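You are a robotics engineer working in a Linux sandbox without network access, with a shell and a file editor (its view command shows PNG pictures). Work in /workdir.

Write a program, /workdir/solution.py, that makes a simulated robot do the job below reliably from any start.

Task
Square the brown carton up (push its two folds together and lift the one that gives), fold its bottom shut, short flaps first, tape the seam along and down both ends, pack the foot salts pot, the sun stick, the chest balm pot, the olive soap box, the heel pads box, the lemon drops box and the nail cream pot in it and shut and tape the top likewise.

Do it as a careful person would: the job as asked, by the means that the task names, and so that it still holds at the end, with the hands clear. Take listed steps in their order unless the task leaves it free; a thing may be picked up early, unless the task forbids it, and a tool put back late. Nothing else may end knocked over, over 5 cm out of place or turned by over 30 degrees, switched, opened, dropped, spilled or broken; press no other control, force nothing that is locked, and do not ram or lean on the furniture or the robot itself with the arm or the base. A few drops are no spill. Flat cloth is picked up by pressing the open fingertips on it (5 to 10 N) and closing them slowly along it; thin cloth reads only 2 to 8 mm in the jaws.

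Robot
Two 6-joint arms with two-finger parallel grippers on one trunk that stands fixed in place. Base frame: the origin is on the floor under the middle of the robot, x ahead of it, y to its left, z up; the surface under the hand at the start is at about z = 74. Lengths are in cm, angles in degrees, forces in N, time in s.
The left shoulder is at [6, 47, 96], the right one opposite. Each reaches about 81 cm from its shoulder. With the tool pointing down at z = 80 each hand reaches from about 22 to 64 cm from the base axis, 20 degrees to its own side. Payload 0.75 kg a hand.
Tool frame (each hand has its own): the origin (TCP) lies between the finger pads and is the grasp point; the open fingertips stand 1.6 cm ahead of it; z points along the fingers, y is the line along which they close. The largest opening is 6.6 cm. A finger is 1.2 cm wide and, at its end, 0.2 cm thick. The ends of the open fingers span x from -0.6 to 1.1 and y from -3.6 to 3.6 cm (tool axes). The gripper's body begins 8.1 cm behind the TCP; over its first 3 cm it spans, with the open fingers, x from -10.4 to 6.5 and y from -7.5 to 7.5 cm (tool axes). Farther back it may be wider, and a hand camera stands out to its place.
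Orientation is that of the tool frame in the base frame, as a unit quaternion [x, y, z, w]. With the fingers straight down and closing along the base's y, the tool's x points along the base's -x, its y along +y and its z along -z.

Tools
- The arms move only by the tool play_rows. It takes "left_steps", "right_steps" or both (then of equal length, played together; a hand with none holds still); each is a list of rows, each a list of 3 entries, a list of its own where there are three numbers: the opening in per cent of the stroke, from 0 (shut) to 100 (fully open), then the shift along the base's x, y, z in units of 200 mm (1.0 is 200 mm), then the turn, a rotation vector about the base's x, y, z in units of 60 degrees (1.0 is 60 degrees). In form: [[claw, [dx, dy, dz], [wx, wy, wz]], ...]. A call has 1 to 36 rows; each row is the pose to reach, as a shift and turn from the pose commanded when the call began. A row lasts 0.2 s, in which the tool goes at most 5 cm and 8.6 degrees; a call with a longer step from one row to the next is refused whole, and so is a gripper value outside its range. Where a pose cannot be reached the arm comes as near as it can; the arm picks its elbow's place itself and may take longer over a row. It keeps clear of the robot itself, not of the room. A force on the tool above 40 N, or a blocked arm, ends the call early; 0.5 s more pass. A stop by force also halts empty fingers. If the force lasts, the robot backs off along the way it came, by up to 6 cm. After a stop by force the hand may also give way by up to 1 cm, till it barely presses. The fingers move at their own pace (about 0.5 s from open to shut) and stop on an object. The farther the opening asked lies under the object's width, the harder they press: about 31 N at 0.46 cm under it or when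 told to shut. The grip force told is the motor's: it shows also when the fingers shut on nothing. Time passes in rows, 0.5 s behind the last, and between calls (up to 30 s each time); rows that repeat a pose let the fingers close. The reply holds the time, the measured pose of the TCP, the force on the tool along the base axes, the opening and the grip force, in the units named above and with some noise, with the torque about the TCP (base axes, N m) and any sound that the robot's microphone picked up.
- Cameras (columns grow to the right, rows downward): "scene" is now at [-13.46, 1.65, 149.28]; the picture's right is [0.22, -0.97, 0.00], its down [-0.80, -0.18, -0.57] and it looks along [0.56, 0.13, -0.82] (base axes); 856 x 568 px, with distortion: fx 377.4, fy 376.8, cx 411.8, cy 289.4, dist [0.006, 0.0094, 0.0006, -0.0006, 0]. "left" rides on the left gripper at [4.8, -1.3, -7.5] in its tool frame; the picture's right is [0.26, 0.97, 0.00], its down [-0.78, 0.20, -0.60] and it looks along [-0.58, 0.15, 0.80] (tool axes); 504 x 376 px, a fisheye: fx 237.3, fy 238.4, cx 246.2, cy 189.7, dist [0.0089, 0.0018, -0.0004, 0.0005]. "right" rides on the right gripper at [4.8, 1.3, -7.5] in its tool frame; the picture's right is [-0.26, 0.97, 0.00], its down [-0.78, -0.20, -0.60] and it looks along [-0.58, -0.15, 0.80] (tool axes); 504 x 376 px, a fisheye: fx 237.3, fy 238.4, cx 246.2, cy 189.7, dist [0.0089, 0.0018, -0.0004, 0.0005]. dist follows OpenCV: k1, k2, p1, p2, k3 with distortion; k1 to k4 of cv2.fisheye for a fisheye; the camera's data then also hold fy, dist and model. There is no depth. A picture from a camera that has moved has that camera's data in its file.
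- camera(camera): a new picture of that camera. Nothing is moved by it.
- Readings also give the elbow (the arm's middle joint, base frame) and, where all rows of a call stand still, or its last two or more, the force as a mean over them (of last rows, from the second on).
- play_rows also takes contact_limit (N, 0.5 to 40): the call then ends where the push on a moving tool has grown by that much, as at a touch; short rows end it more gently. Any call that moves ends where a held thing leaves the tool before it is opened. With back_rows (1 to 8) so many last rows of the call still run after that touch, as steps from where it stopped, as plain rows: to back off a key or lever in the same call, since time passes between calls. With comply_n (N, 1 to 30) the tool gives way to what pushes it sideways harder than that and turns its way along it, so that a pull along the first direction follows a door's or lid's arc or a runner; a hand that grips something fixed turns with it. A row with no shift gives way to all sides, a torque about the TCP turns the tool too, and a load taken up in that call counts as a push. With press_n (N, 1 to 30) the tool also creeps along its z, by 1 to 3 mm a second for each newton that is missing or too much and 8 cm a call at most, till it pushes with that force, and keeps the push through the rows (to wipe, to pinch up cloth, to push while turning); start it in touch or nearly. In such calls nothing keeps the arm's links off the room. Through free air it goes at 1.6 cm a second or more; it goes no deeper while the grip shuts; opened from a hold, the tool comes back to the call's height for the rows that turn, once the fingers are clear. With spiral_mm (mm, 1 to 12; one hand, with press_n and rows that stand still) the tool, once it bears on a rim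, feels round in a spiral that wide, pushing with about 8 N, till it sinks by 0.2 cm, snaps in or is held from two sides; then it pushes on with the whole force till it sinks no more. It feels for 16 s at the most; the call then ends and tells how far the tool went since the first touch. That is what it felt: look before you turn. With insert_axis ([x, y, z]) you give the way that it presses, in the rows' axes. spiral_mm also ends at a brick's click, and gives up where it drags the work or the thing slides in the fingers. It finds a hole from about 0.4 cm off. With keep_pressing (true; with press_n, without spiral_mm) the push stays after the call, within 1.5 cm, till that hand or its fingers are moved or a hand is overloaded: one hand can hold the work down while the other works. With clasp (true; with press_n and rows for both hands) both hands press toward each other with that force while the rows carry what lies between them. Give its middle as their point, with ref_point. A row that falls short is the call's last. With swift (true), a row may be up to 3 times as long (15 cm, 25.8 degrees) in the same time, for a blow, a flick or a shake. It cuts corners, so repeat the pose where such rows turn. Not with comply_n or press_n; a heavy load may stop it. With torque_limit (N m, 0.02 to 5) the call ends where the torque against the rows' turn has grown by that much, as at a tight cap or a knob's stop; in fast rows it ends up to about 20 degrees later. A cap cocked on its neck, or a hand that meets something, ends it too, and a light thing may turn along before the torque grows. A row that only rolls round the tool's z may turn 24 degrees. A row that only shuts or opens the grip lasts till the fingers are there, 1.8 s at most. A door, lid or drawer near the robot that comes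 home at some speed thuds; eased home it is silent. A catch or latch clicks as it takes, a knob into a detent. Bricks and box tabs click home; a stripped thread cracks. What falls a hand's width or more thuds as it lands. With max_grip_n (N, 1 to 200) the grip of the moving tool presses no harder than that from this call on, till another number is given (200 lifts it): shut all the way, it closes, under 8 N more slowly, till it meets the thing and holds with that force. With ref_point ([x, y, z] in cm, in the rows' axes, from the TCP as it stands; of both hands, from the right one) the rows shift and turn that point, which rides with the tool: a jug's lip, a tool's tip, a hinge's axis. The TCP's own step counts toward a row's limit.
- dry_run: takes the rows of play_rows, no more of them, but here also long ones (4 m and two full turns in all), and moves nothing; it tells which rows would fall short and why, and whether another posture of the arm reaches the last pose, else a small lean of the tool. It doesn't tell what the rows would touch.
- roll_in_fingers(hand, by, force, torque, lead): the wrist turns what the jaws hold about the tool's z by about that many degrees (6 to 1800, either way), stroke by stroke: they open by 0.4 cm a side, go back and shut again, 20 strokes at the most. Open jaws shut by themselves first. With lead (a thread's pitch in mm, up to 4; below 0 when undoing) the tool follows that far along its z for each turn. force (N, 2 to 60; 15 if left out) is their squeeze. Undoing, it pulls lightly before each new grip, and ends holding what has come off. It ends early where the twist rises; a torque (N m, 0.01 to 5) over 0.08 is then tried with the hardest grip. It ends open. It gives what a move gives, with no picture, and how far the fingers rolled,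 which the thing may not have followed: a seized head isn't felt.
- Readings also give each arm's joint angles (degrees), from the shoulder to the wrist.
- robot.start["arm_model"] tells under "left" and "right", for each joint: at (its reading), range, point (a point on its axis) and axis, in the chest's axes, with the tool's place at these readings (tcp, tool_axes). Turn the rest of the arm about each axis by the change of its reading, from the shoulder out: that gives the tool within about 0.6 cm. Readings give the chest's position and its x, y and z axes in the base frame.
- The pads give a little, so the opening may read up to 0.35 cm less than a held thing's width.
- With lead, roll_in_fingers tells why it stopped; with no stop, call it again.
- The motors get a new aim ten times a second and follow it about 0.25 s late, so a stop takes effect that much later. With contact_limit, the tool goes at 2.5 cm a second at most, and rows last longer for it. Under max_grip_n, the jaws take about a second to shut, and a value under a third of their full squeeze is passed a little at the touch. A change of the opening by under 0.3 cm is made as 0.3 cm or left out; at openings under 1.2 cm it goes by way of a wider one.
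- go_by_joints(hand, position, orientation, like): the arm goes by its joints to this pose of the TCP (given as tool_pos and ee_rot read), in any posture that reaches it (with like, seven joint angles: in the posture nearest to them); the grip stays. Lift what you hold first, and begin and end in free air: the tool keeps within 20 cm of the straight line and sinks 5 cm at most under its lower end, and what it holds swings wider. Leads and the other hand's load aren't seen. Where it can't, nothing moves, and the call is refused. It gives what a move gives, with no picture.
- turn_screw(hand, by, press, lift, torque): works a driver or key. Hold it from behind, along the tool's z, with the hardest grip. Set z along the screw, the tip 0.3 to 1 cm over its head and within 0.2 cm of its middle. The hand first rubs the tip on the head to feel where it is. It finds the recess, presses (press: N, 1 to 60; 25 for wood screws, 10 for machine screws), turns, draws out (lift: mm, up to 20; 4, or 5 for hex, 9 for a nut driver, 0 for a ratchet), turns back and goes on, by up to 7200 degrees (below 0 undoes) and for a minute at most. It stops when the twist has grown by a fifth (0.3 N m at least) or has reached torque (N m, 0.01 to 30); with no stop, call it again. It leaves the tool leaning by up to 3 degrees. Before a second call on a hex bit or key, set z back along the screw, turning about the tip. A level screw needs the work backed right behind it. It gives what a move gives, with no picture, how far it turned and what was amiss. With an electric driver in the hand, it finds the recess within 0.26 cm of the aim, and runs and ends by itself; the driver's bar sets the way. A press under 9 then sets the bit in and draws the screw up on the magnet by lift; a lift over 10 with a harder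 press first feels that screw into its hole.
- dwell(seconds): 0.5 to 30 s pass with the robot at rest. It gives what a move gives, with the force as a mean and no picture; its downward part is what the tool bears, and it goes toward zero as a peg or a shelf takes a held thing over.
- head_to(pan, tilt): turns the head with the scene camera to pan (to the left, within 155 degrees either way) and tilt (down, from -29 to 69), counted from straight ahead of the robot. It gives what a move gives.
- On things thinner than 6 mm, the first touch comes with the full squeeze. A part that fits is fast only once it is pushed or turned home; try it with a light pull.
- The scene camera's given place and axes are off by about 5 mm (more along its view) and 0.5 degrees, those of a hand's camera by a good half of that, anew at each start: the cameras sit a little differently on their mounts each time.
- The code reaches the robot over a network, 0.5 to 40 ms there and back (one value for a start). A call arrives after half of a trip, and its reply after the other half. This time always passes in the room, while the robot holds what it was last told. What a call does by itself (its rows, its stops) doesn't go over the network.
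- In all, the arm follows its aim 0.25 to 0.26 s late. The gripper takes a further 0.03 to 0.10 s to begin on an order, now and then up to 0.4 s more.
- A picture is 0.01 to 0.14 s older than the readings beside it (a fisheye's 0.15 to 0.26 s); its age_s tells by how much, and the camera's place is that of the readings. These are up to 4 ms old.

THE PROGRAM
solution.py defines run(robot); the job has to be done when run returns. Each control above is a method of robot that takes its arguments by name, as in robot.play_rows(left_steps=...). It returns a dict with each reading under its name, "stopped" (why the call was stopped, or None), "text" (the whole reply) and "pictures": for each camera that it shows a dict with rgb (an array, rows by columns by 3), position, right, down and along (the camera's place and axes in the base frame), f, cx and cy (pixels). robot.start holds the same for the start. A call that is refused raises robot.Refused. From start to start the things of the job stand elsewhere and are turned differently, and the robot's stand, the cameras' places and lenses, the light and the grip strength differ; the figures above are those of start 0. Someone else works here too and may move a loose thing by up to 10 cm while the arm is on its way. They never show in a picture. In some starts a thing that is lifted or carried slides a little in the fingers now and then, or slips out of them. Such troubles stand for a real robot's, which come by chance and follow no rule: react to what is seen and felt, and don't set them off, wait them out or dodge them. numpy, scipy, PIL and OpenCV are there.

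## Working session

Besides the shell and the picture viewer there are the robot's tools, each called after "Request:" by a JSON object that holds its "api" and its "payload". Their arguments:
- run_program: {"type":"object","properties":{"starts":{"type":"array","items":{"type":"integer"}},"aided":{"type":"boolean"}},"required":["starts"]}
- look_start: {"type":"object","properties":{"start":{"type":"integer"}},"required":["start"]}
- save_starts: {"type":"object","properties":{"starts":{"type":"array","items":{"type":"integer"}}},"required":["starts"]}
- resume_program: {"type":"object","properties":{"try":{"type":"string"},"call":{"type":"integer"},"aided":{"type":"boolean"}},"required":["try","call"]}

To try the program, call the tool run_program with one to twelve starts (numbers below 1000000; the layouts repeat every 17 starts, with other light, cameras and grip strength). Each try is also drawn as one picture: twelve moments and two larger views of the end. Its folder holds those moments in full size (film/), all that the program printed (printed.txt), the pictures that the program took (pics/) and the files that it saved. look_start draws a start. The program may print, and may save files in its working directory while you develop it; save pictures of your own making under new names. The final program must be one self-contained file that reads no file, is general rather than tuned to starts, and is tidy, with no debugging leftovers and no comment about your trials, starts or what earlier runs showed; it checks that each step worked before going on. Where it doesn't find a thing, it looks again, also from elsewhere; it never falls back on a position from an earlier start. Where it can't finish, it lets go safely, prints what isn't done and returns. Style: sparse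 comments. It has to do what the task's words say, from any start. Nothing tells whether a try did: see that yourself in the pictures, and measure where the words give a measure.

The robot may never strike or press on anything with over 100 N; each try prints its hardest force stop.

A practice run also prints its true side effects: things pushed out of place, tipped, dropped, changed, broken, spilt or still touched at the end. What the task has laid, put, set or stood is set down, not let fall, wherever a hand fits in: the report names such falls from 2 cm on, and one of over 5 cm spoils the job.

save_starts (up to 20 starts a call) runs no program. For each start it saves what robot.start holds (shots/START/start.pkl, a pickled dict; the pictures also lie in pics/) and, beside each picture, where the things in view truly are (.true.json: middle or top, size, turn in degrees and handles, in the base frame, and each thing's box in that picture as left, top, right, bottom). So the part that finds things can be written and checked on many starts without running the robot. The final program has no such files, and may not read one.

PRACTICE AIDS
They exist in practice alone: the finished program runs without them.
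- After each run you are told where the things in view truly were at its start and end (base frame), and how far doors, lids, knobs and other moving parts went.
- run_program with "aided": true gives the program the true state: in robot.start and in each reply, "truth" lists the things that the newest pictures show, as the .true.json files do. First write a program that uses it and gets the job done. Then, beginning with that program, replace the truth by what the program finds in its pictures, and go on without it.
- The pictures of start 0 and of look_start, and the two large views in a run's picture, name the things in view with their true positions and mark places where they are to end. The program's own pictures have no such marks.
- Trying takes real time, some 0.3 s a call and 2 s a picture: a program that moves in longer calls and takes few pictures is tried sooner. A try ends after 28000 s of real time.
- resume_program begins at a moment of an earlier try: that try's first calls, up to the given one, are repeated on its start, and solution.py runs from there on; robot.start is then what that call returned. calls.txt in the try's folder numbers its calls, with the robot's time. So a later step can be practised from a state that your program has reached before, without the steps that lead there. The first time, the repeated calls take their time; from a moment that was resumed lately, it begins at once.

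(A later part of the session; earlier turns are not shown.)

View /workdir/v/a.png

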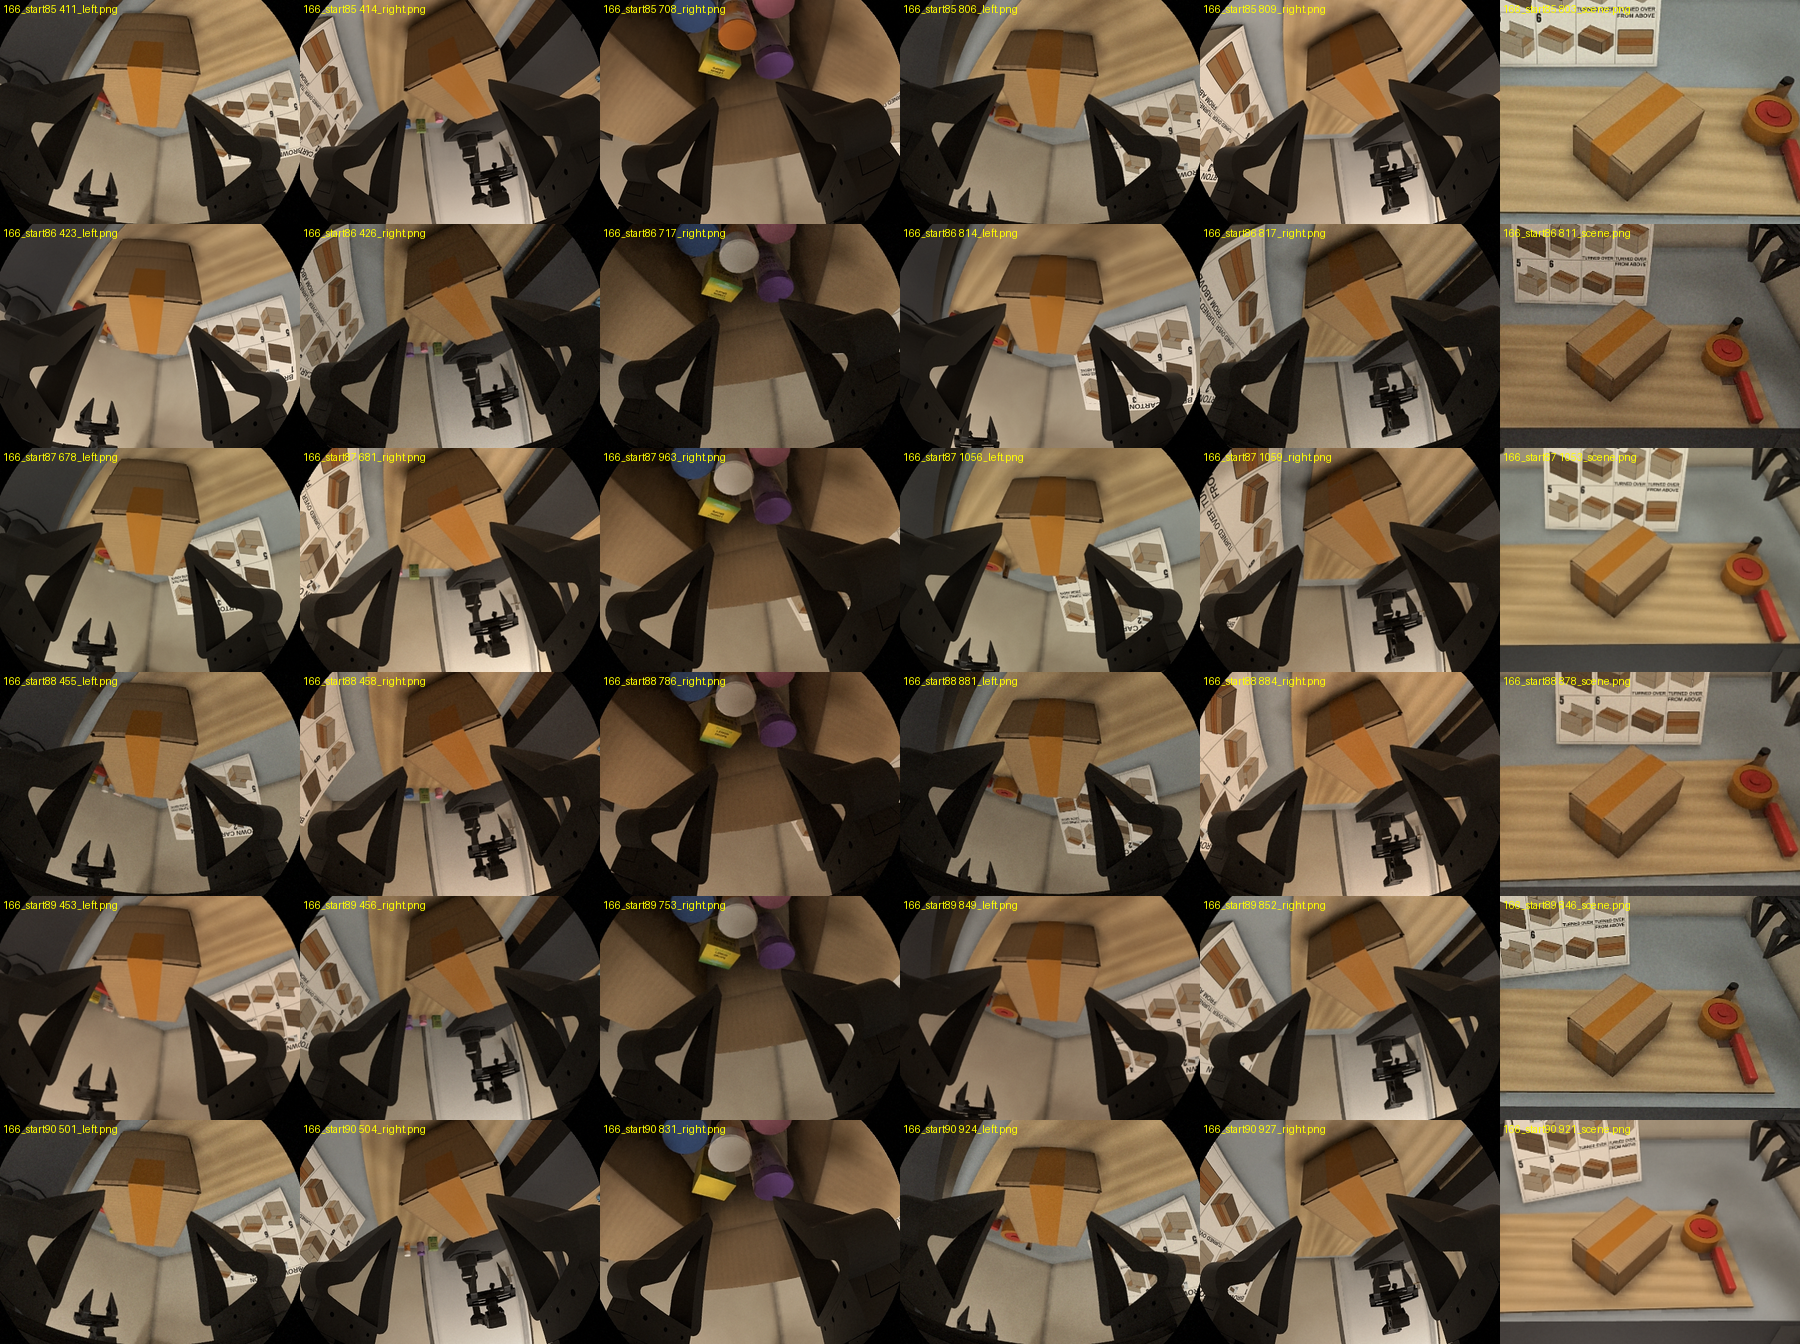

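```bash
cd /workdir && python fin.py 166 91 92 93 94 95 96 && cat runs/166_start96/printed.txt && cat runs/166_start87/printed.txt && cat runs/166_start91/printed.txt; ls runs/166_start96
```

```text
Once more: the tape gun slipped.
The carton is packed, shut and taped.
Once more: the foot salts pot slipped.
Once more: the foot salts pot is not where it was.
Once more: the foot salts pot is not where it was.
Once more: the foot salts pot is not where it was.
Once more: the heel pads box slipped.
Once more: the foot salts pot is not where it was.
Once more: the foot salts pot is not where it was.
Once more: the foot salts pot is not where it was.
Once more: the foot salts pot is not where it was.
Once more: the foot salts pot is not where it was.
Once more: the foot salts pot is not where it was.
Once more: the foot salts pot is not where it was.
Once more: the foot salts pot is not where it was.
Once more: the foot salts pot could not be cleared out of the way.
Once more: the nail cream pot is not where it was.
The carton is packed, shut and taped.
Once more: the hand met something at the sun stick.
Once more: the hand met something at the sun stick.
Once more: the foot salts pot met something on its way down.
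The carton is packed, shut and taped.
calls.txt
film
film.png
pics
printed.txt
solution.py
```

View /workdir/v/a.png

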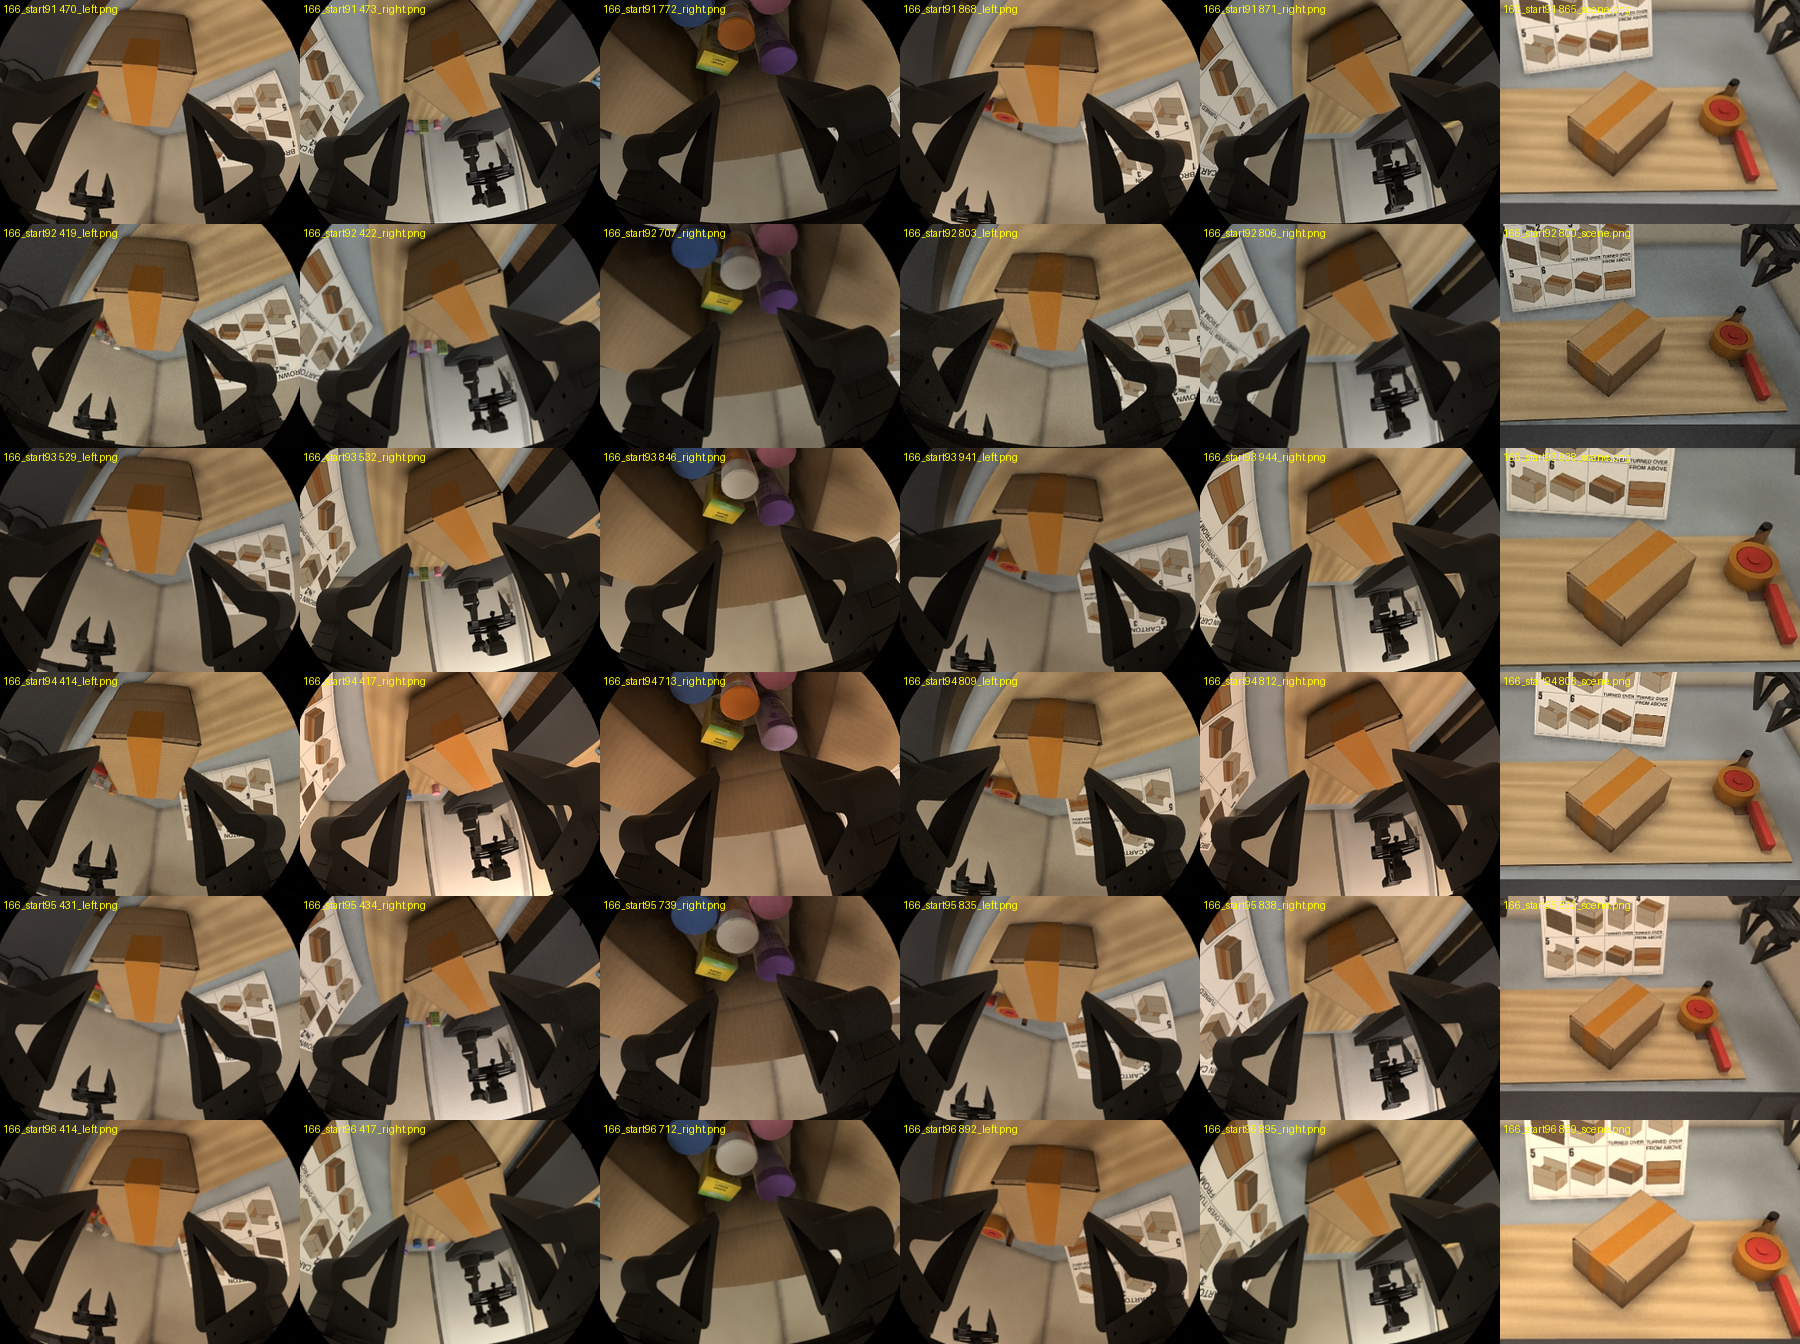

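```bash
cd /workdir && cat src/h_goods.py
```

```text
# ---------------------------------------------------------------- moving the goods

Move = namedtuple('Move', 'worth arm hold put rise swing', defaults=(0,))
GENTLE, FIRM = {'max_grip_n': 12}, {'max_grip_n': 200}

# In the order of packing: the place across and along the carton, the hand's heading, and the turn of its grip.
PLACES = {'chest balm pot': (-4, .7, 145, 0), 'nail cream pot': (4.6, -.5, -21, 0),
          'lemon drops box': (-3.6, -6.4, 223, 90), 'heel pads box': (-3.9, 7.3, 131, 0),
          'foot salts pot': (3.4, -7.2, -48, 0), 'olive soap box': (2.8, 5.7, 75, 0), 'sun stick': (.1, -3, -90, 0)}
LEANING, OVER_THE_FLAPS = ry(-30) @ DOWN, 18


def packing_holds(item):
    end, spin = np.sign(item.axes[2, 2]), PLACES[item.name][3]
    turns = [ry(90 - 90 * end) @ rz(spin + more) @ LEANING for more in range(0, 360, 15 if item.round else 180)]
    return [tip_at(end * (item.size[2] / 2 - 1.4) * Z + R[:, 2], R, min(STROKE, item.width(R) + 3)) for R in turns]


def held_at(item, hold, swing=0):
    """The tool's pose for a hold. Fingers that are swung a little aslant turn the item as they shut."""
    return hold._replace(p=item.centre + item.axes @ hold.p, R=rz(swing) @ item.axes @ hold.R)


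def pick_way(pick):
    z = pick.R[:, 2]
    return [shifted(pick, -8 * z), pick, shifted(pick, 5 * unit(2 * Z - z))]


class Porter(Bench):
    def leeway(self, arm, way, blocks, least=.2):
        """The room that the arm has along a way, in cm; its joints' room counts too."""
        for q in sorted(arm.postures(way[1], 3), key=room, reverse=True):
            if gap(padded(arm.balls(q, way[1].grip)), blocks) < least:
                break
            (before, a), (after, b) = arm.follow(q, way[:1]), arm.follow(q, way[2:])
            if min(a, b) > 3:
                return min(a / 6, b / 6, gap(padded(np.vstack([arm.balls(p, way[1].grip) for p in before + after])), blocks))
        return -1

    def picks(self, item, arm, swing):
        """The best way to take an item at each pitch and depth, with its worth."""
        blocks, found = self.body.obstacles(item.name), []
        for pitch, worth, holds in item.holds():
            options = []
            for hold in holds:
                pick = held_at(item, hold, swing)
                if pick.R[2, 2] < -.05 and abs(pick.R[2, 1]) < .6:
                    leeway = self.leeway(arm, pick_way(pick), blocks)
                    if leeway > .2:
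                        options.append((worth + min(leeway, 1.5) + min(hold.grip - item.width(hold.R), 2.5) / 2 - 2 * abs(pick.R[2, 1])
                                        - np.abs(arm.posture(pick, arm.q) - arm.q).max() / 600, pitch, hold))
            found += sorted(options, key=lambda option: -option[0])[:1]
        return sorted(found, key=lambda option: -option[0])

    def put_at(self, item, hold, R, place, loose=1.8):
        """The tool's pose that sets an item down there, with the tool turned so."""
        axes = R @ hold.R.T
        centre = vec(*place, self.floor(vec(*place, 0)) + np.abs(axes[2]) @ item.size / 2)
        return Pose(centre + axes @ hold.p, R, min(STROKE, item.width(hold.R) + loose))

    def is_stored(self, item):
        x, y, _ = item.centre
        aside = abs(y - self.board[1]) > 39 or (y - self.board[1] > 33 and abs(x - self.board[0]) > 9.5)
        return item.tilt < 1 and aside and math.hypot(x - 6, abs(y) - 47) < 52

    def free_places(self, item, arm, xs, ys):
        others = [block for name, block in self.body.things.items() if name != item.name]
        places = [rz(self.board[2])[:2, :2] @ (x, y * arm.sign) + self.board[:2] for y in ys for x in xs]
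        return [place for place in places if 25 < place[0] < 54 and gap(vec((*place, 77, 5)), others) > 0]

    def packing_hold(self, item):
        """The right hand's best hold on a standing item that lets it go into the carton, if there is one."""
        blocks, best, most = self.body.obstacles(item.name), None, .5
        for hold in packing_holds(item) if item.tilt < 1 else ():
            leeway = self.leeway(self.right, pick_way(held_at(item, hold)), blocks, most)
            if most < min(leeway, 2):
                best, most = hold, min(leeway, 2)
        return best

    def plan_move(self, item, stands, swing):
        """Stands the item at one of an arm's stands, handy for packing if it can; else puts it by to take it anew."""
        moves, blocks = [], self.body.obstacles(item.name)
        for arm in (self.left, self.right):
            if item.centre[1] * arm.sign < -14:
                continue
            spare = self.free_places(item, arm, (6, 9, 3, 12, 0, -8, -11), (26, 29, 32, 23, 36, 40, 52))
            ends = [(0, 0, stands(arm)), (180, .3, stands(arm)), (90, 5, spare), (-90, 5, spare)]
            ends += [(0, 2.5, spare), (180, 2.8, spare)] * (item.tilt > 1)
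            for (worth, pitch, hold), (quarter, cost, places) in itertools.product(self.picks(item, arm, swing), ends):
                lean, worth = wrap(pitch - quarter), worth - cost - .5 * (arm is self.right)
                for place, heading in itertools.product(places, (0, 180, 90, -90, 45, -45, 135, -135)):
                    if abs(lean) > 75 or any(move.worth >= worth for move in moves):
                        break
                    put = self.put_at(item, hold, rz(heading) @ ry(lean) @ DOWN, place)
                    if self.leeway(arm, [shifted(put, 7 * Z), put], blocks, .5) > .5:
                        handy = quarter % 180 or place[1] > 20 or self.packing_hold(item.held(put, hold))
                        moves.append(Move(worth - 1.5 * (not handy), arm, hold, put, 7, swing))
        return max(moves, key=lambda move: move.worth, default=None)

    def carrying(self, arm):
        return len(arm.holds) > 0 and arm.opening > arm.span - .7

    def take(self, item, move):
        body, arm, hold = self.body, move.arm, move.hold
        planned = held_at(item, hold, move.swing)
        body.travel(arm, pick_way(planned)[0], pick_way(planned)[1:])
        body.settle(arm)
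        if not item.track(self.look(arm)):
            raise Failed(f'the {item.name} is not where it was')
        above, pick, lifted = pick_way(held_at(item, hold, move.swing))
        if not body.move(arm, [between(above, pick, .4), pick], speed=1, options=GENTLE):
            raise Failed(f'the hand met something at the {item.name}')
        if math.dist(arm.pose.p, pick.p) < 1.5:
            body.settle(arm, within=.3)
        body.grip(arm, 0)
        if abs(arm.opening - item.width(hold.R)) > .8:
            raise Failed(f'the hand missed the {item.name}')
        del body.things[item.name]
        arm.span, arm.holds = arm.opening, carried(item.balls(), Pose(-hold.p @ hold.R, hold.R.T))
        body.move(arm, lifted._replace(grip=0), speed=2)

    def bring(self, item, move):
        """Carries the item to above its place; returns the hand's view there and the hold that it shows."""
        body, arm = self.body, move.arm
        for again in (True, True, False):
            try:
                if self.carrying(arm):
                    body.travel(arm, shifted(move.put, move.rise * Z)._replace(grip=0), [move.put])
                break
            except Failed:
                if not again:
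                    raise
        if not self.carrying(arm):
            raise Failed(f'the {item.name} slipped')
        view = self.look(arm)
        hold = item.hold_seen(view, arm.pose, move.hold)  #D holdlog(self, item, arm, move.hold, hold)
        return view, hold

    def set_down(self, item, move, hold, put):
        """Lowers the item to its place and opens the fingers; they stay just above it."""
        body, arm = self.body, move.arm
        lowered = body.move(arm, shifted(put, 1.6 * Z)._replace(grip=0), speed=1)
        if not (lowered and math.dist(arm.pose.p, arm.aim.p) < 1.5 and self.carrying(arm)):
            body.move(arm, shifted(put, move.rise * Z)._replace(grip=0), speed=2)
            raise Failed(f'the {item.name} met something on its way down')
        body.settle(arm, within=.3)
        body.move(arm, shifted(put, -.15 * Z)._replace(grip=0), speed=.5, hold=1)
        body.grip(arm, put.grip)
        arm.empty()
        vars(item).update(vars(item.held(put, hold)))
        self.note(item)
        body.move(arm, [shifted(put, 2 * Z), shifted(put, 7 * Z)], speed=2)

    @contextlib.contextmanager
    def holding(self, item, move):
        """Takes an item. After a mishap the hand puts it back if it can, and the goods are looked over."""
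        self.park(self.body.other(move.arm))
        try:
            self.take(item, move)
            yield
        except Failed:
            with contextlib.suppress(Failed):
                if self.carrying(move.arm):
                    _, pick, lifted = pick_way(held_at(item, move.hold, move.swing)._replace(grip=0))
                    self.body.travel(move.arm, lifted, [pick])
                    self.body.move(move.arm, shifted(pick, .3 * Z), speed=1)
            item.lose(move.arm.tip if len(move.arm.holds) else item.centre)
            self.let_go(move.arm)
            self.take_stock()
            raise

    def shift(self, item, stands):
        move = next(filter(None, (self.plan_move(item, stands, swing) for swing in (0, 10, -10, 18, -18))), None)
        if move is None:
            item.lose(item.centre)
            raise Failed(f'no hand can take the {item.name}')
        with self.holding(item, move):
            hold, planned = self.bring(item, move)[1], item.held(move.put, move.hold)
            R = planned.axes @ hold.R
            way = [move.arm.aim, self.put_at(item, hold, R, planned.centre[:2])]
            if self.leeway(move.arm, way, self.body.obstacles(), 0) <= 0:
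                R = move.put.R
            self.set_down(item, move, hold, self.put_at(item, hold, R, planned.centre[:2]))

    def let_go(self, arm):
        """Backs off after a mishap. What is still held is lowered till it stands."""
        body = self.body
        if self.carrying(arm):
            drop = min(gap(carried(arm.holds, arm.pose), body.furniture[:2]), 30)
            body.move(arm, shifted(arm.pose, -drop * Z), speed=.5, options={'contact_limit': 8})
        body.move(arm, arm.aim._replace(grip=STROKE, push=None))
        arm.empty()
        for back in pick_way(arm.aim)[::-2]:
            if arm.follow(arm.q, [back])[1] > 0 and body.move(arm, back, speed=2):
                break

    def persevere(self, item, done, step, tries=6):
        """Takes steps with an item till it is done; says whether it is."""
        for _ in range(tries):
            try:
                if not item.known:
                    self.find(item)
                if not done(item):
                    step(item)
                if done(item):
                    return True
            except Failed as trouble:
                print(f'Once more: {trouble}.')
        return False

    def store(self, item):
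        self.shift(item, lambda arm: self.free_places(item, arm, range(13, -17, -2), (42, 51.5)) +
                   self.free_places(item, arm, (13, 11, -11, -13), (34.5,)))

    def clear_bench(self):
        """Stands all the goods out of the carton's way."""
        for look in (True, True, False):
            if look:
                self.take_stock()
            farthest_first = sorted(self.items, key=lambda item: -item.centre[0] if item.views else 0)
            left = [item for item in farthest_first if not self.persevere(item, self.is_stored, self.store, 4)]
        if left:
            raise Failed(f'the {left[0].name} could not be cleared out of the way')
```

```bash
cd /workdir && cat pm.py cn.py cd.py U.py; ls runs/166_start87/pics/*.png | sed 's/.*\///' | sort -n | head -150 | tr '\n' ' '
```

```text
# pm.py run start n1 n2 ...: montage of a run's own pictures (pics/)
from PIL import Image, ImageDraw
import sys,glob
d=glob.glob(f'runs/{sys.argv[1]}_start{sys.argv[2]}')[0]; ims=[]
for n in sys.argv[3:]:
    f=glob.glob(f'{d}/pics/{n.zfill(3)}_*.png')[0]; im=Image.open(f).convert('RGB')
    if 'scene' in f: im=im.crop((280,120,700,433))
    im=im.resize((504,376)); ImageDraw.Draw(im).text((4,4),f.split('/')[-1],fill='yellow'); ims.append(im)
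c=min(3,len(ims)); M=Image.new('RGB',(504*c,376*((len(ims)+c-1)//c)))
for i,im in enumerate(ims): M.paste(im,(504*(i%c),376*(i//c)))
M.save('v/a.png')
# cn.py run start picA picB: the calls between two pictures
import sys,glob,re
d=f'runs/{sys.argv[1]}_start{sys.argv[2]}'
P=sorted((int(re.search(r'/(\d+)_',f[len(d):])[1]),f.split('/')[-1][:-4]) for f in glob.glob(d+'/pics/*.png'))[3:]
C=[l.split() for l in open(d+'/calls.txt')]; cams=[c for c in C if c[3]=='camera']
assert len(cams)==len(P),(len(cams),len(P))
name={c[0]:p for c,p in zip(cams,P)}; n={p[0]:int(c[0]) for c,p in zip(cams,P)}
a,b=n[int(sys.argv[3])],n[int(sys.argv[4])]
print(' '.join(f"{c[0]}:{c[1]}:{name[c[0]][1] if c[0] in name else c[3][:4]}" for c in C[a-1:b]))
# cd.py run start from to: call durations
import sys,glob,re
d=f'runs/{sys.argv[1]}_start{sys.argv[2]}'
P=sorted((int(re.search(r'/(\d+)_',f[len(d):])[1]),f.split('/')[-1][:-4]) for f in glob.glob(d+'/pics/*.png'))[3:]
C=[l.split() for l in open(d+'/calls.txt')]; cams=[c for c in C if c[3]=='camera']
name={c[0]:p for c,p in zip(cams,P)}; a,b=map(int,sys.argv[3:5]); out=[]
for i in range(a-1,min(b,len(C))):
    c=C[i]; dt=float(c[1])-float(C[i-1][1])
    out.append(f"[{c[0]}={name[c[0]][1][:5]}]" if c[0] in name else ('J' if c[3][0]=='g' else '')+f'{dt:.1f}')
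print(' '.join(out))
# offline view of an unaided run: j,V=load(run,start); V(n) is the corrected View of picture n
from L import *
from fake import Fake
import os
_s=pickle.load(open('/workdir/shots/0/start.pkl','rb'))
MOUNT={}
for h in SIDE:
    v=View(_s['pictures'][h]); p,R=forward(h,np.delete(vec(*_s[h+'_joint angles']),2))[:2]; MOUNT[h]=R.T@(v.p-p),R.T@v.R
def toolof(v,h):
    R=v.R@MOUNT[h][1].T; u,_,w=np.linalg.svd(R); R=u@w; return Pose(v.p-R@MOUNT[h][0],R)
def load(run,start):
    d=f'/workdir/runs/{run}_start{start}/pics'
    F={}
    for f in glob.glob(d+'/*.png'):
        n,cam=f.split('/')[-1][:-4].split('_')
        if int(n): F[int(n)]=cam,f
    def raw(n,wood=None):
        cam,f=F[n]; c=json.load(open(f[:-4]+'.json')); c['rgb']=np.array(Image.open(f).convert('RGB')); return View(c,wood)
    j=Job(Fake()); b=j.body; order=sorted(F); queue=list(order)
    def V(n,near=None):
        cam=F[n][0]; v=raw(n,b.wood.get(cam))
        if cam=='scene': v.p,v.R=v.nudged(b.head)
        else:
            arm=b.arms[cam]; P=toolof(v,cam); near=arm.q if near is None else near
            arm.joints=min([wrap(q) for q in inverse(cam,P.p,P.R)],key=lambda q:np.abs(q-near).max()+1000*(room(q)<-1))
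            v.p,v.R=arm.eye(v,arm.joints)
        return v
    def look(arm=None):
        n=queue.pop(0); assert F[n][0]==(arm.side if arm else 'scene'),(n,F[n]); return V(n)
    f=f'/workdir/runs/{run}_start{start}/job.pkl'
    if os.path.exists(f):
        j=unflatten(pickle.load(open(f,'rb')),{}); b=j.body; b.robot=Fake({h:b.arms[h].joints for h in SIDE})
    else:
        b.look=look; j.get_ready(); del b.look; pickle.dump(flatten(j,set()),open(f,'wb'))
    def W(n,near=None):
        v=V(n,near); v.hide(*(block for name,block in b.things.items() if name in GUN_PARTS)); return v
    W.F=F; W.plain=V
    return j,W
000_left.png 000_right.png 000_scene.png 009_scene.png 012_left.png 016_left.png 019_left.png 023_left.png 026_left.png 030_left.png 034_left.png 040_right.png 044_right.png 047_right.png 051_right.png 054_right.png 058_right.png 062_right.png 071_scene.png 072_scene.png 076_left.png 082_left.png 090_left.png 107_scene.png 110_right.png 116_right.png 121_right.png 129_scene.png 132_right.png 138_right.png 144_right.png 152_scene.png 155_right.png 161_right.png 166_right.png 174_scene.png 177_right.png 180_right.png 185_right.png 191_right.png 202_left.png 206_left.png 210_left.png 217_left.png 226_left.png 231_left.png 237_left.png 247_right.png 252_right.png 259_right.png 267_right.png 271_right.png 275_right.png 291_scene.png 294_right.png 299_right.png 306_right.png 316_scene.png 319_right.png 324_right.png 328_right.png 336_scene.png 339_right.png 344_right.png 348_right.png 356_scene.png 359_right.png 364_right.png 369_right.png 377_scene.png 380_right.png 385_right.png 389_right.png 397_scene.png 400_right.png 405_right.png 409_right.png 416_scene.png 419_right.png 424_right.png 428_right.png 435_scene.png 438_right.png 443_right.png 447_right.png 454_scene.png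 457_right.png 462_right.png 467_right.png 474_scene.png 483_scene.png 486_right.png 491_right.png 495_right.png 505_right.png 514_scene.png 515_scene.png 522_scene.png 535_scene.png 536_left.png 537_right.png 550_scene.png 551_left.png 552_right.png 566_scene.png 567_left.png 568_right.png 584_scene.png 585_left.png 586_right.png 598_scene.png 599_left.png 600_right.png 615_scene.png 616_left.png 622_scene.png 623_left.png 631_scene.png 632_right.png 637_scene.png 638_right.png 647_scene.png 660_scene.png 665_scene.png 666_right.png 672_scene.png 673_left.png 674_right.png 675_scene.png 678_left.png 681_right.png 702_scene.png 703_left.png 704_right.png 717_scene.png 718_left.png 719_right.png 732_scene.png 733_left.png 734_right.png 741_left.png 747_left.png 760_right.png 767_right.png 768_scene.png 775_right.png 783_left.png 789_left.png 801_right.png 806_scene.png 
```

```bash
cd /workdir && cat src/f_items.py && python pm.py 166 87 72 90 107 110 116 121 129 132 138 474 495 505
```

```text
# ---------------------------------------------------------------- finding the goods

HUES = {'blue': [(-.65, -.75), (-.9, -.95), (-1.15, -1.1)], 'purple': [(-.03, -.7), (.1, -.9), (.28, -1.2)],
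        'pink': [(.38, -.4), (.6, -.55), (.42, -.66)], 'green': [(-.36, .33), (-.55, .3)],
        'yellow': [(.05, .75), (-.05, 1.05), (.15, 1.1)], 'orange': [(.65, .65), (.5, .5), (.7, .85)],
        'red': [(.65, -.15), (1, -.05), (1.4, .1)], 'white': [(-.2, -.3)],
        'grey': [(-.39, -.45)], 'wood': [(0, 0), (.1, .03), (-.1, -.08), (.25, .18)]}
GAUDY = {'blue', 'purple', 'pink', 'green', 'yellow'}


def hue_maps(view, wood):
    """How far each pixel has each hue; wood is the board's own tone for this camera."""
    tone = view.tone - wood
    like = {name: np.max([np.exp(-((tone[..., 1] - a) ** 2 + (tone[..., 2] - b) ** 2) / .035) for a, b in hues], 0)
            for name, hues in HUES.items()}
    bright = np.clip((tone[..., 0] - .25) / .15, 0, 1)
    like['white'], like['grey'] = like['white'] + like['grey'] * bright, like['grey'] * (1 - bright)
    shaded = np.clip(-tone[..., 0] / .15, 0, 1) * np.clip((-.05 - tone[..., 1] - tone[..., 2]) / .08, 0, 1)
    like['white'], like['wood'] = like['white'] + .6 * like['wood'] * shaded, like['wood'] * (1 - .6 * shaded)
    total = sum(like.values()) + 1e-3
    return {name: (share / total).astype(np.float32) for name, share in like.items()}


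def wood_tone(views, board):
    spots = np.array([(x, y, BOARD) for x in range(-12, 17, 2) for y in range(-44, 45, 2) if abs(y) > 19])
    spots = spots @ rz(board[2]).T + (*board[:2], 0)
    return np.median(np.vstack([sample(view.tone, view.project(spots))[sample(view.clear, view.project(spots)) > 0]
                                for view in views]), 0)


def sample(image, pixels, outside=0):
    flat = pixels.reshape(-1, 2).astype(np.float32)
    grid = np.resize(flat, (len(flat) // 1000 + 1, 1000, 2))
    values = cv2.remap(image, grid, None, cv2.INTER_LINEAR, borderValue=(outside,) * 3)
    return values.reshape(-1, *image.shape[2:])[:len(flat)].reshape(*pixels.shape[:-1], *image.shape[2:])


def scattered(best, spread, rng):
    """The best rows so far, and a new crowd round them that favours the first ones."""
    return np.vstack([best, best[(len(best) * rng.random(150) ** 1.5).astype(int)] + rng.normal(0, spread, (150, 6))])


class Item:
    """A pot or a box. It is painted in bands, each (up to this share of its height, its hues)."""

    def __init__(self, name, size, mark, *bands):
        self.name, self.mark, self.round = name, mark, len(size) == 2
        self.size = vec(size[0], *size[-2:])
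        self.centre = self.axes = self.lost_at = None
        self.views, self.known = [], False
        angles = np.arange(12) * 30
        ring = np.column_stack([cos(angles), sin(angles)]) if self.round else vec((1, 1), (-1, 1), (-1, -1), (1, -1))
        n = len(ring)
        self.corners = np.vstack([np.column_stack([ring, np.full(n, z)]) for z in (-1, 1)]) * self.size / 2
        one, following = np.eye(2 * n), np.roll(np.arange(n), -1)
        low, high = one[:n], one[n:]
        across = (.5,) if self.round else (.12, .5, .88)
        ups = (.08, .25, .42, .58, .75, .92) if self.round else (.08, .3, .5, .7, .92)
        spots = [((1 - u) * ((1 - t) * low[i] + t * low[k]) + u * ((1 - t) * high[i] + t * high[k]), i, u)
                 for i, k in enumerate(following) for t in across for u in ups]
        spots += [(r * cap[i] + (1 - r) * cap.mean(0), n + u, u) for u, cap in enumerate((low, high))
                  for i in range(0, n, n // 4) for r in (.3, .8)]
        self.spots, self.spot_face, heights = map(np.array, zip(*spots))
        self.spot_band = np.searchsorted([band[0] for band in bands], heights)
        self.hues = [band[1:] for band in bands]
        self.rims = np.array([(i, k, i, n) for i, k in enumerate(following)]
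                             + [(n + i, n + k, i, n + 1) for i, k in enumerate(following)]
                             + [(k, n + k, i, k) for i, k in enumerate(following)])
        sides = np.cross(self.corners[following] - self.corners[:n], Z) * self.size[2]
        cap = self.size[0] * self.size[1] * (.75 if self.round else 1)
        self.faces = np.vstack([sides, -cap * Z, cap * Z])
        self.face_middles = np.vstack([(self.corners[:n] + self.corners[n + following]) / 2, np.outer((-.5, .5), self.size * Z)])

    @property
    def tilt(self):
        return math.degrees(math.acos(min(1, abs(self.axes[2, 2]))))

    def lose(self, near):
        self.views, self.known, self.lost_at = [], False, vec(*near[:2], 77)

    def block(self):
        return Block(self.centre, self.axes, self.size / 2 * ((.9, .9, 1) if self.round else 1))

    def held(self, tool, hold):
        """The item as it would be with the tool at that pose."""
        moved = copy.copy(self)
        moved.axes = tool.R @ hold.R.T
        moved.centre, moved.views = tool.p - moved.axes @ hold.p, []
        return moved

    def likeness(self, view, centres, axes, outline=True, far=None):
        """How well each of these poses explains a view: about 1 for the colour, and as much for the outline."""
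        pixels = view.project(centres[:, None] + self.corners @ axes.transpose(0, 2, 1))
        eye = np.einsum('hi,hij->hj', view.p - centres, axes)
        distance = np.linalg.norm(eye, axis=1)
        far = far or distance.mean()
        facing = ((eye[:, None] - self.face_middles) * self.faces).sum(2) / distance[:, None]
        area = facing.clip(0)[:, self.spot_face] / np.bincount(self.spot_face)[self.spot_face]
        at, painted = self.spots @ pixels, np.zeros(area.shape)
        for i, hues in enumerate(self.hues):
            painted[:, self.spot_band == i] = sample(view.hue(hues), at[:, self.spot_band == i], UNSEEN)
        score = ((2 * painted - .9) * area).sum(1) * (far / distance) ** 2 / (self.size[0] * self.size[2])
        if not outline:
            return score
        a, b = pixels[:, self.rims[:, 0]], pixels[:, self.rims[:, 1]]
        length = np.linalg.norm(b - a, axis=2) + 1e-6
        nx, ny = np.moveaxis((b - a)[..., ::-1] * (1, -1) / length[..., None], -1, 0)[..., None]
        length = length * (facing[:, self.rims[:, 2]] * facing[:, self.rims[:, 3]] < 0)
        along = a[:, :, None] + (b - a)[:, :, None] * vec(.12, .38, .62, .88)[:, None]
        xx, xy, yy = np.moveaxis(sample(view.slopes, along), -1, 0)
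        edge = np.sqrt((xx * nx * nx + 2 * xy * nx * ny + yy * ny * ny).clip(0))
        usual = 2 * (self.size[0] + self.size[2]) * view.focal[0] / far
        return score + ((2 * edge / (edge + .07) - .5).mean(2) * length).sum(1) / usual

    def shows_in(self, view):
        return self.likeness(view, self.centre[None], self.axes[None])[0] > .5

    def shows_near(self, view):
        return copy.copy(self).adjust([view], vec(.3, .3, 0, 0, 0, 0), Pose(self.centre, np.eye(3))) > .5

    def in_sight(self, view):
        """The share of it that neither a hand nor the tape gun hides."""
        return sample(view.clear, view.project(self.centre + self.spots @ self.corners @ self.axes.T)).mean()

    def posed(self, x, floor):
        """Poses from rows of (x, y, spin, two tilts, lift), and how far either end is off the floor."""
        tilts = Rotation.from_rotvec(np.radians(x[:, 3:6] * (1, 1, 0)))
        axes = (tilts * Rotation.from_euler('z', x[:, 2:3], True)).as_matrix()
        corners = self.corners @ axes.transpose(0, 2, 1) + x[:, None, :3] * (1, 1, 0)
        ends = (floor(corners) - corners[..., 2]).reshape(len(x), 2, -1).max(2)
        return np.column_stack([x[:, :2], ends.max(1) + x[:, 5]]), axes, np.ptp(ends, axis=1)

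    def best_pose(self, views, floor, crowd, spread, rounds):
        rng = np.random.default_rng(0)
        for i in range(rounds):
            centres, axes, unborne = self.posed(crowd, floor)
            score = sum(self.likeness(view, centres, axes) for view in views) / len(views) - .2 * crowd[:, 5] ** 2
            if spread[3]:
                score -= .05 * unborne.clip(0, 3) + .05
            order = np.argsort(-score)[:16]
            best, top = crowd[order], score[order[0]]
            crowd = scattered(best, spread * .75 ** i, rng)
        return top, best[0]

    def fit(self, views, floor, near, within=2.5):
        """Takes the pose round a place that suits the views best, standing or toppled, and returns how well it does."""
        rng = np.random.default_rng(1)
        spin = 0 if self.round else 1
        crowd = np.column_stack([near[:2] + rng.uniform(-within, within, (1400, 2)), spin * rng.uniform(0, 180, 1400),
                                 np.zeros((1400, 3))])
        crowd[::2, 3] = 180
        standing = self.best_pose(views, floor, crowd[:600], vec(.6, .6, 15 * spin, 0, 0, 0), 9)
        heading, tilt = rng.uniform(0, 360, 1400), np.minimum(rng.uniform(15, 130, 1400), 90)
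        crowd[:, 3:5] = np.column_stack([-sin(heading), cos(heading)]) * tilt[:, None]
        crowd[:, 2] = spin * (heading + 90 * rng.integers(0, 2, 1400))
        toppled = self.best_pose(views, floor, crowd, vec(.6, .6, 10 * spin, 10, 10, .15), 13)
        score, x = toppled if toppled[0] > standing[0] and np.hypot(*toppled[1][3:5]) > 12 else standing
        self.centre, self.axes = (part[0] for part in self.posed(x[None], floor)[:2])
        return score

    def adjust(self, views, spread, about):
        """Shifts and turns it about a pose, in its axes, to suit the views; returns how well the last one does."""
        rng = np.random.default_rng(0)
        crowd = np.vstack([np.zeros(6), rng.normal(0, spread, (600, 6))])
        for i in range(9):
            turns = Rotation.from_rotvec(np.radians(crowd[:, 3:] @ about.R.T)).as_matrix()
            centres, axes = about.p + turns @ (self.centre - about.p) + crowd[:, :3] @ about.R.T, turns @ self.axes
            scores = [self.likeness(view, centres, axes) for view in views]
            order = np.argsort(((crowd / (spread + 1e-9)) ** 2).sum(1) * .01 - sum(scores))[:16]
            crowd = scattered(crowd[order], spread * .6 * .7 ** i, rng)
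        self.centre, self.axes = centres[order[0]], axes[order[0]]
        return scores[-1][order[0]]

    def track(self, view):
        """Corrects the pose a little by a view from close by; says whether the item is still there."""
        was, upright = Pose(self.centre, np.eye(3)), self.tilt < 1
        spread = vec(.5, .5, .15, 0, 0, 0 if self.round else 5) if upright else vec(.5, .5, .3, 3, 3, 3)
        score = self.adjust(self.views[-1:] * (not upright) + [view], spread, was)  #D self.score = score
        return score > .35 and math.dist(was.p, self.centre) < 1.6

    def hold_seen(self, view, tool, hold):
        """How it sits in the fingers, as the hand's own camera shows it. A swivel has to show clearly to count."""
        straight, swivelled = self.held(tool, hold), self.held(tool, hold)
        scores = (straight.adjust([view], vec(.6, .05, .5, 0, 0, 0), tool),
                  swivelled.adjust([view], vec(.6, .05, .5, 0, 25, 0), tool))
        held = swivelled if scores[1] > scores[0] + .2 else straight  #D self.score = max(scores)
        return hold._replace(p=(tool.p - held.centre) @ held.axes, R=held.axes.T @ tool.R) if max(scores) > .6 else hold

    def likely_places(self, view, floor, count=3):
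        spots = np.array([(x, y, 77.5) for x in np.arange(20, 78, 1.5) for y in np.arange(-66, 66, 1.5)])
        marked = sample(cv2.blur(view.shares[self.mark] * view.clear, (21, 21)), view.project(spots))
        spots, marked = spots[marked > .005], marked[marked > .005]
        places = []
        if len(spots):
            rests = ((0, 0, 0, 0), (90, 0, 0, 0), (90, 0, 70, 0), (0, 90, 0, 0), (0, -90, 0, 0), (90, 0, -90, 0))
            poses = [self.posed(np.column_stack([spots[:, :2], np.tile(rest, (len(spots), 1))]), floor) for rest in rests]
            scores = np.max([self.likeness(view, *pose[:2], outline=False) for pose in poses], 0)
            scores = scores + 6 * marked.clip(0, .08)
            for spot in spots[np.argsort(-scores)]:
                if len(places) < count and all(np.linalg.norm(spot - place) > 5 for place in places):
                    places.append(spot)
        return places

    def balls(self):
        """The item as balls, in its own frame."""
        width, thickness, height = self.size
        return np.array([(x, 0, z, thickness / 2) for x in {(thickness - width) / 2, (width - thickness) / 2}
                         for z in np.linspace(thickness - height, height - thickness, 3) / 2])

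    def holds(self):
        """Ways to hold it: the pitch from its top, the worth, and the tool's poses in the item's frame."""
        reach = self.size[2] / 2
        for pitch, depth, past in itertools.product(range(-180, 180, 15), {1.2, 2, min(3, reach)}, (1, .3)):
            if past < 1 and not 25 < abs(pitch) < 155:
                continue
            for end in (1, -1) if 70 < abs(pitch) < 110 else (np.sign(cos(pitch)),):
                turns = [rz(spin) @ ry(pitch) @ DOWN for spin in range(0, 360, 15 if self.round else 90)]
                tip = end * (reach - depth) * Z
                yield pitch, min(depth, 2.2) / 2 + past - abs(wrap(pitch, 180)) / 90, [
                    tip_at(tip + past * R[:, 2], R, min(STROKE, self.width(R) + 3)) for R in turns]

    def width(self, R):
        return self.size[0] if self.round else np.abs(R[:, 1]) @ self.size


def goods():
    return [Item('foot salts pot', (4.6, 7.5), 'purple', (1, 'purple')),
            Item('sun stick', (3.6, 7.8), 'orange', (.6, 'orange'), (1, 'white')),
            Item('chest balm pot', (5, 4.2), 'blue', (1, 'blue')),
            Item('olive soap box', (5, 3, 7.5), 'green', (1, 'green')),
            Item('heel pads box', (5, 2.8, 7), 'red', (.2, 'red'), (1, 'white', 'red')),
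            Item('lemon drops box', (4.5, 3.2, 6), 'yellow', (.35, 'yellow', 'green'), (.95, 'yellow'), (1, 'yellow', 'green')),
            Item('nail cream pot', (4.2, 5), 'pink', (1, 'pink'))]
```

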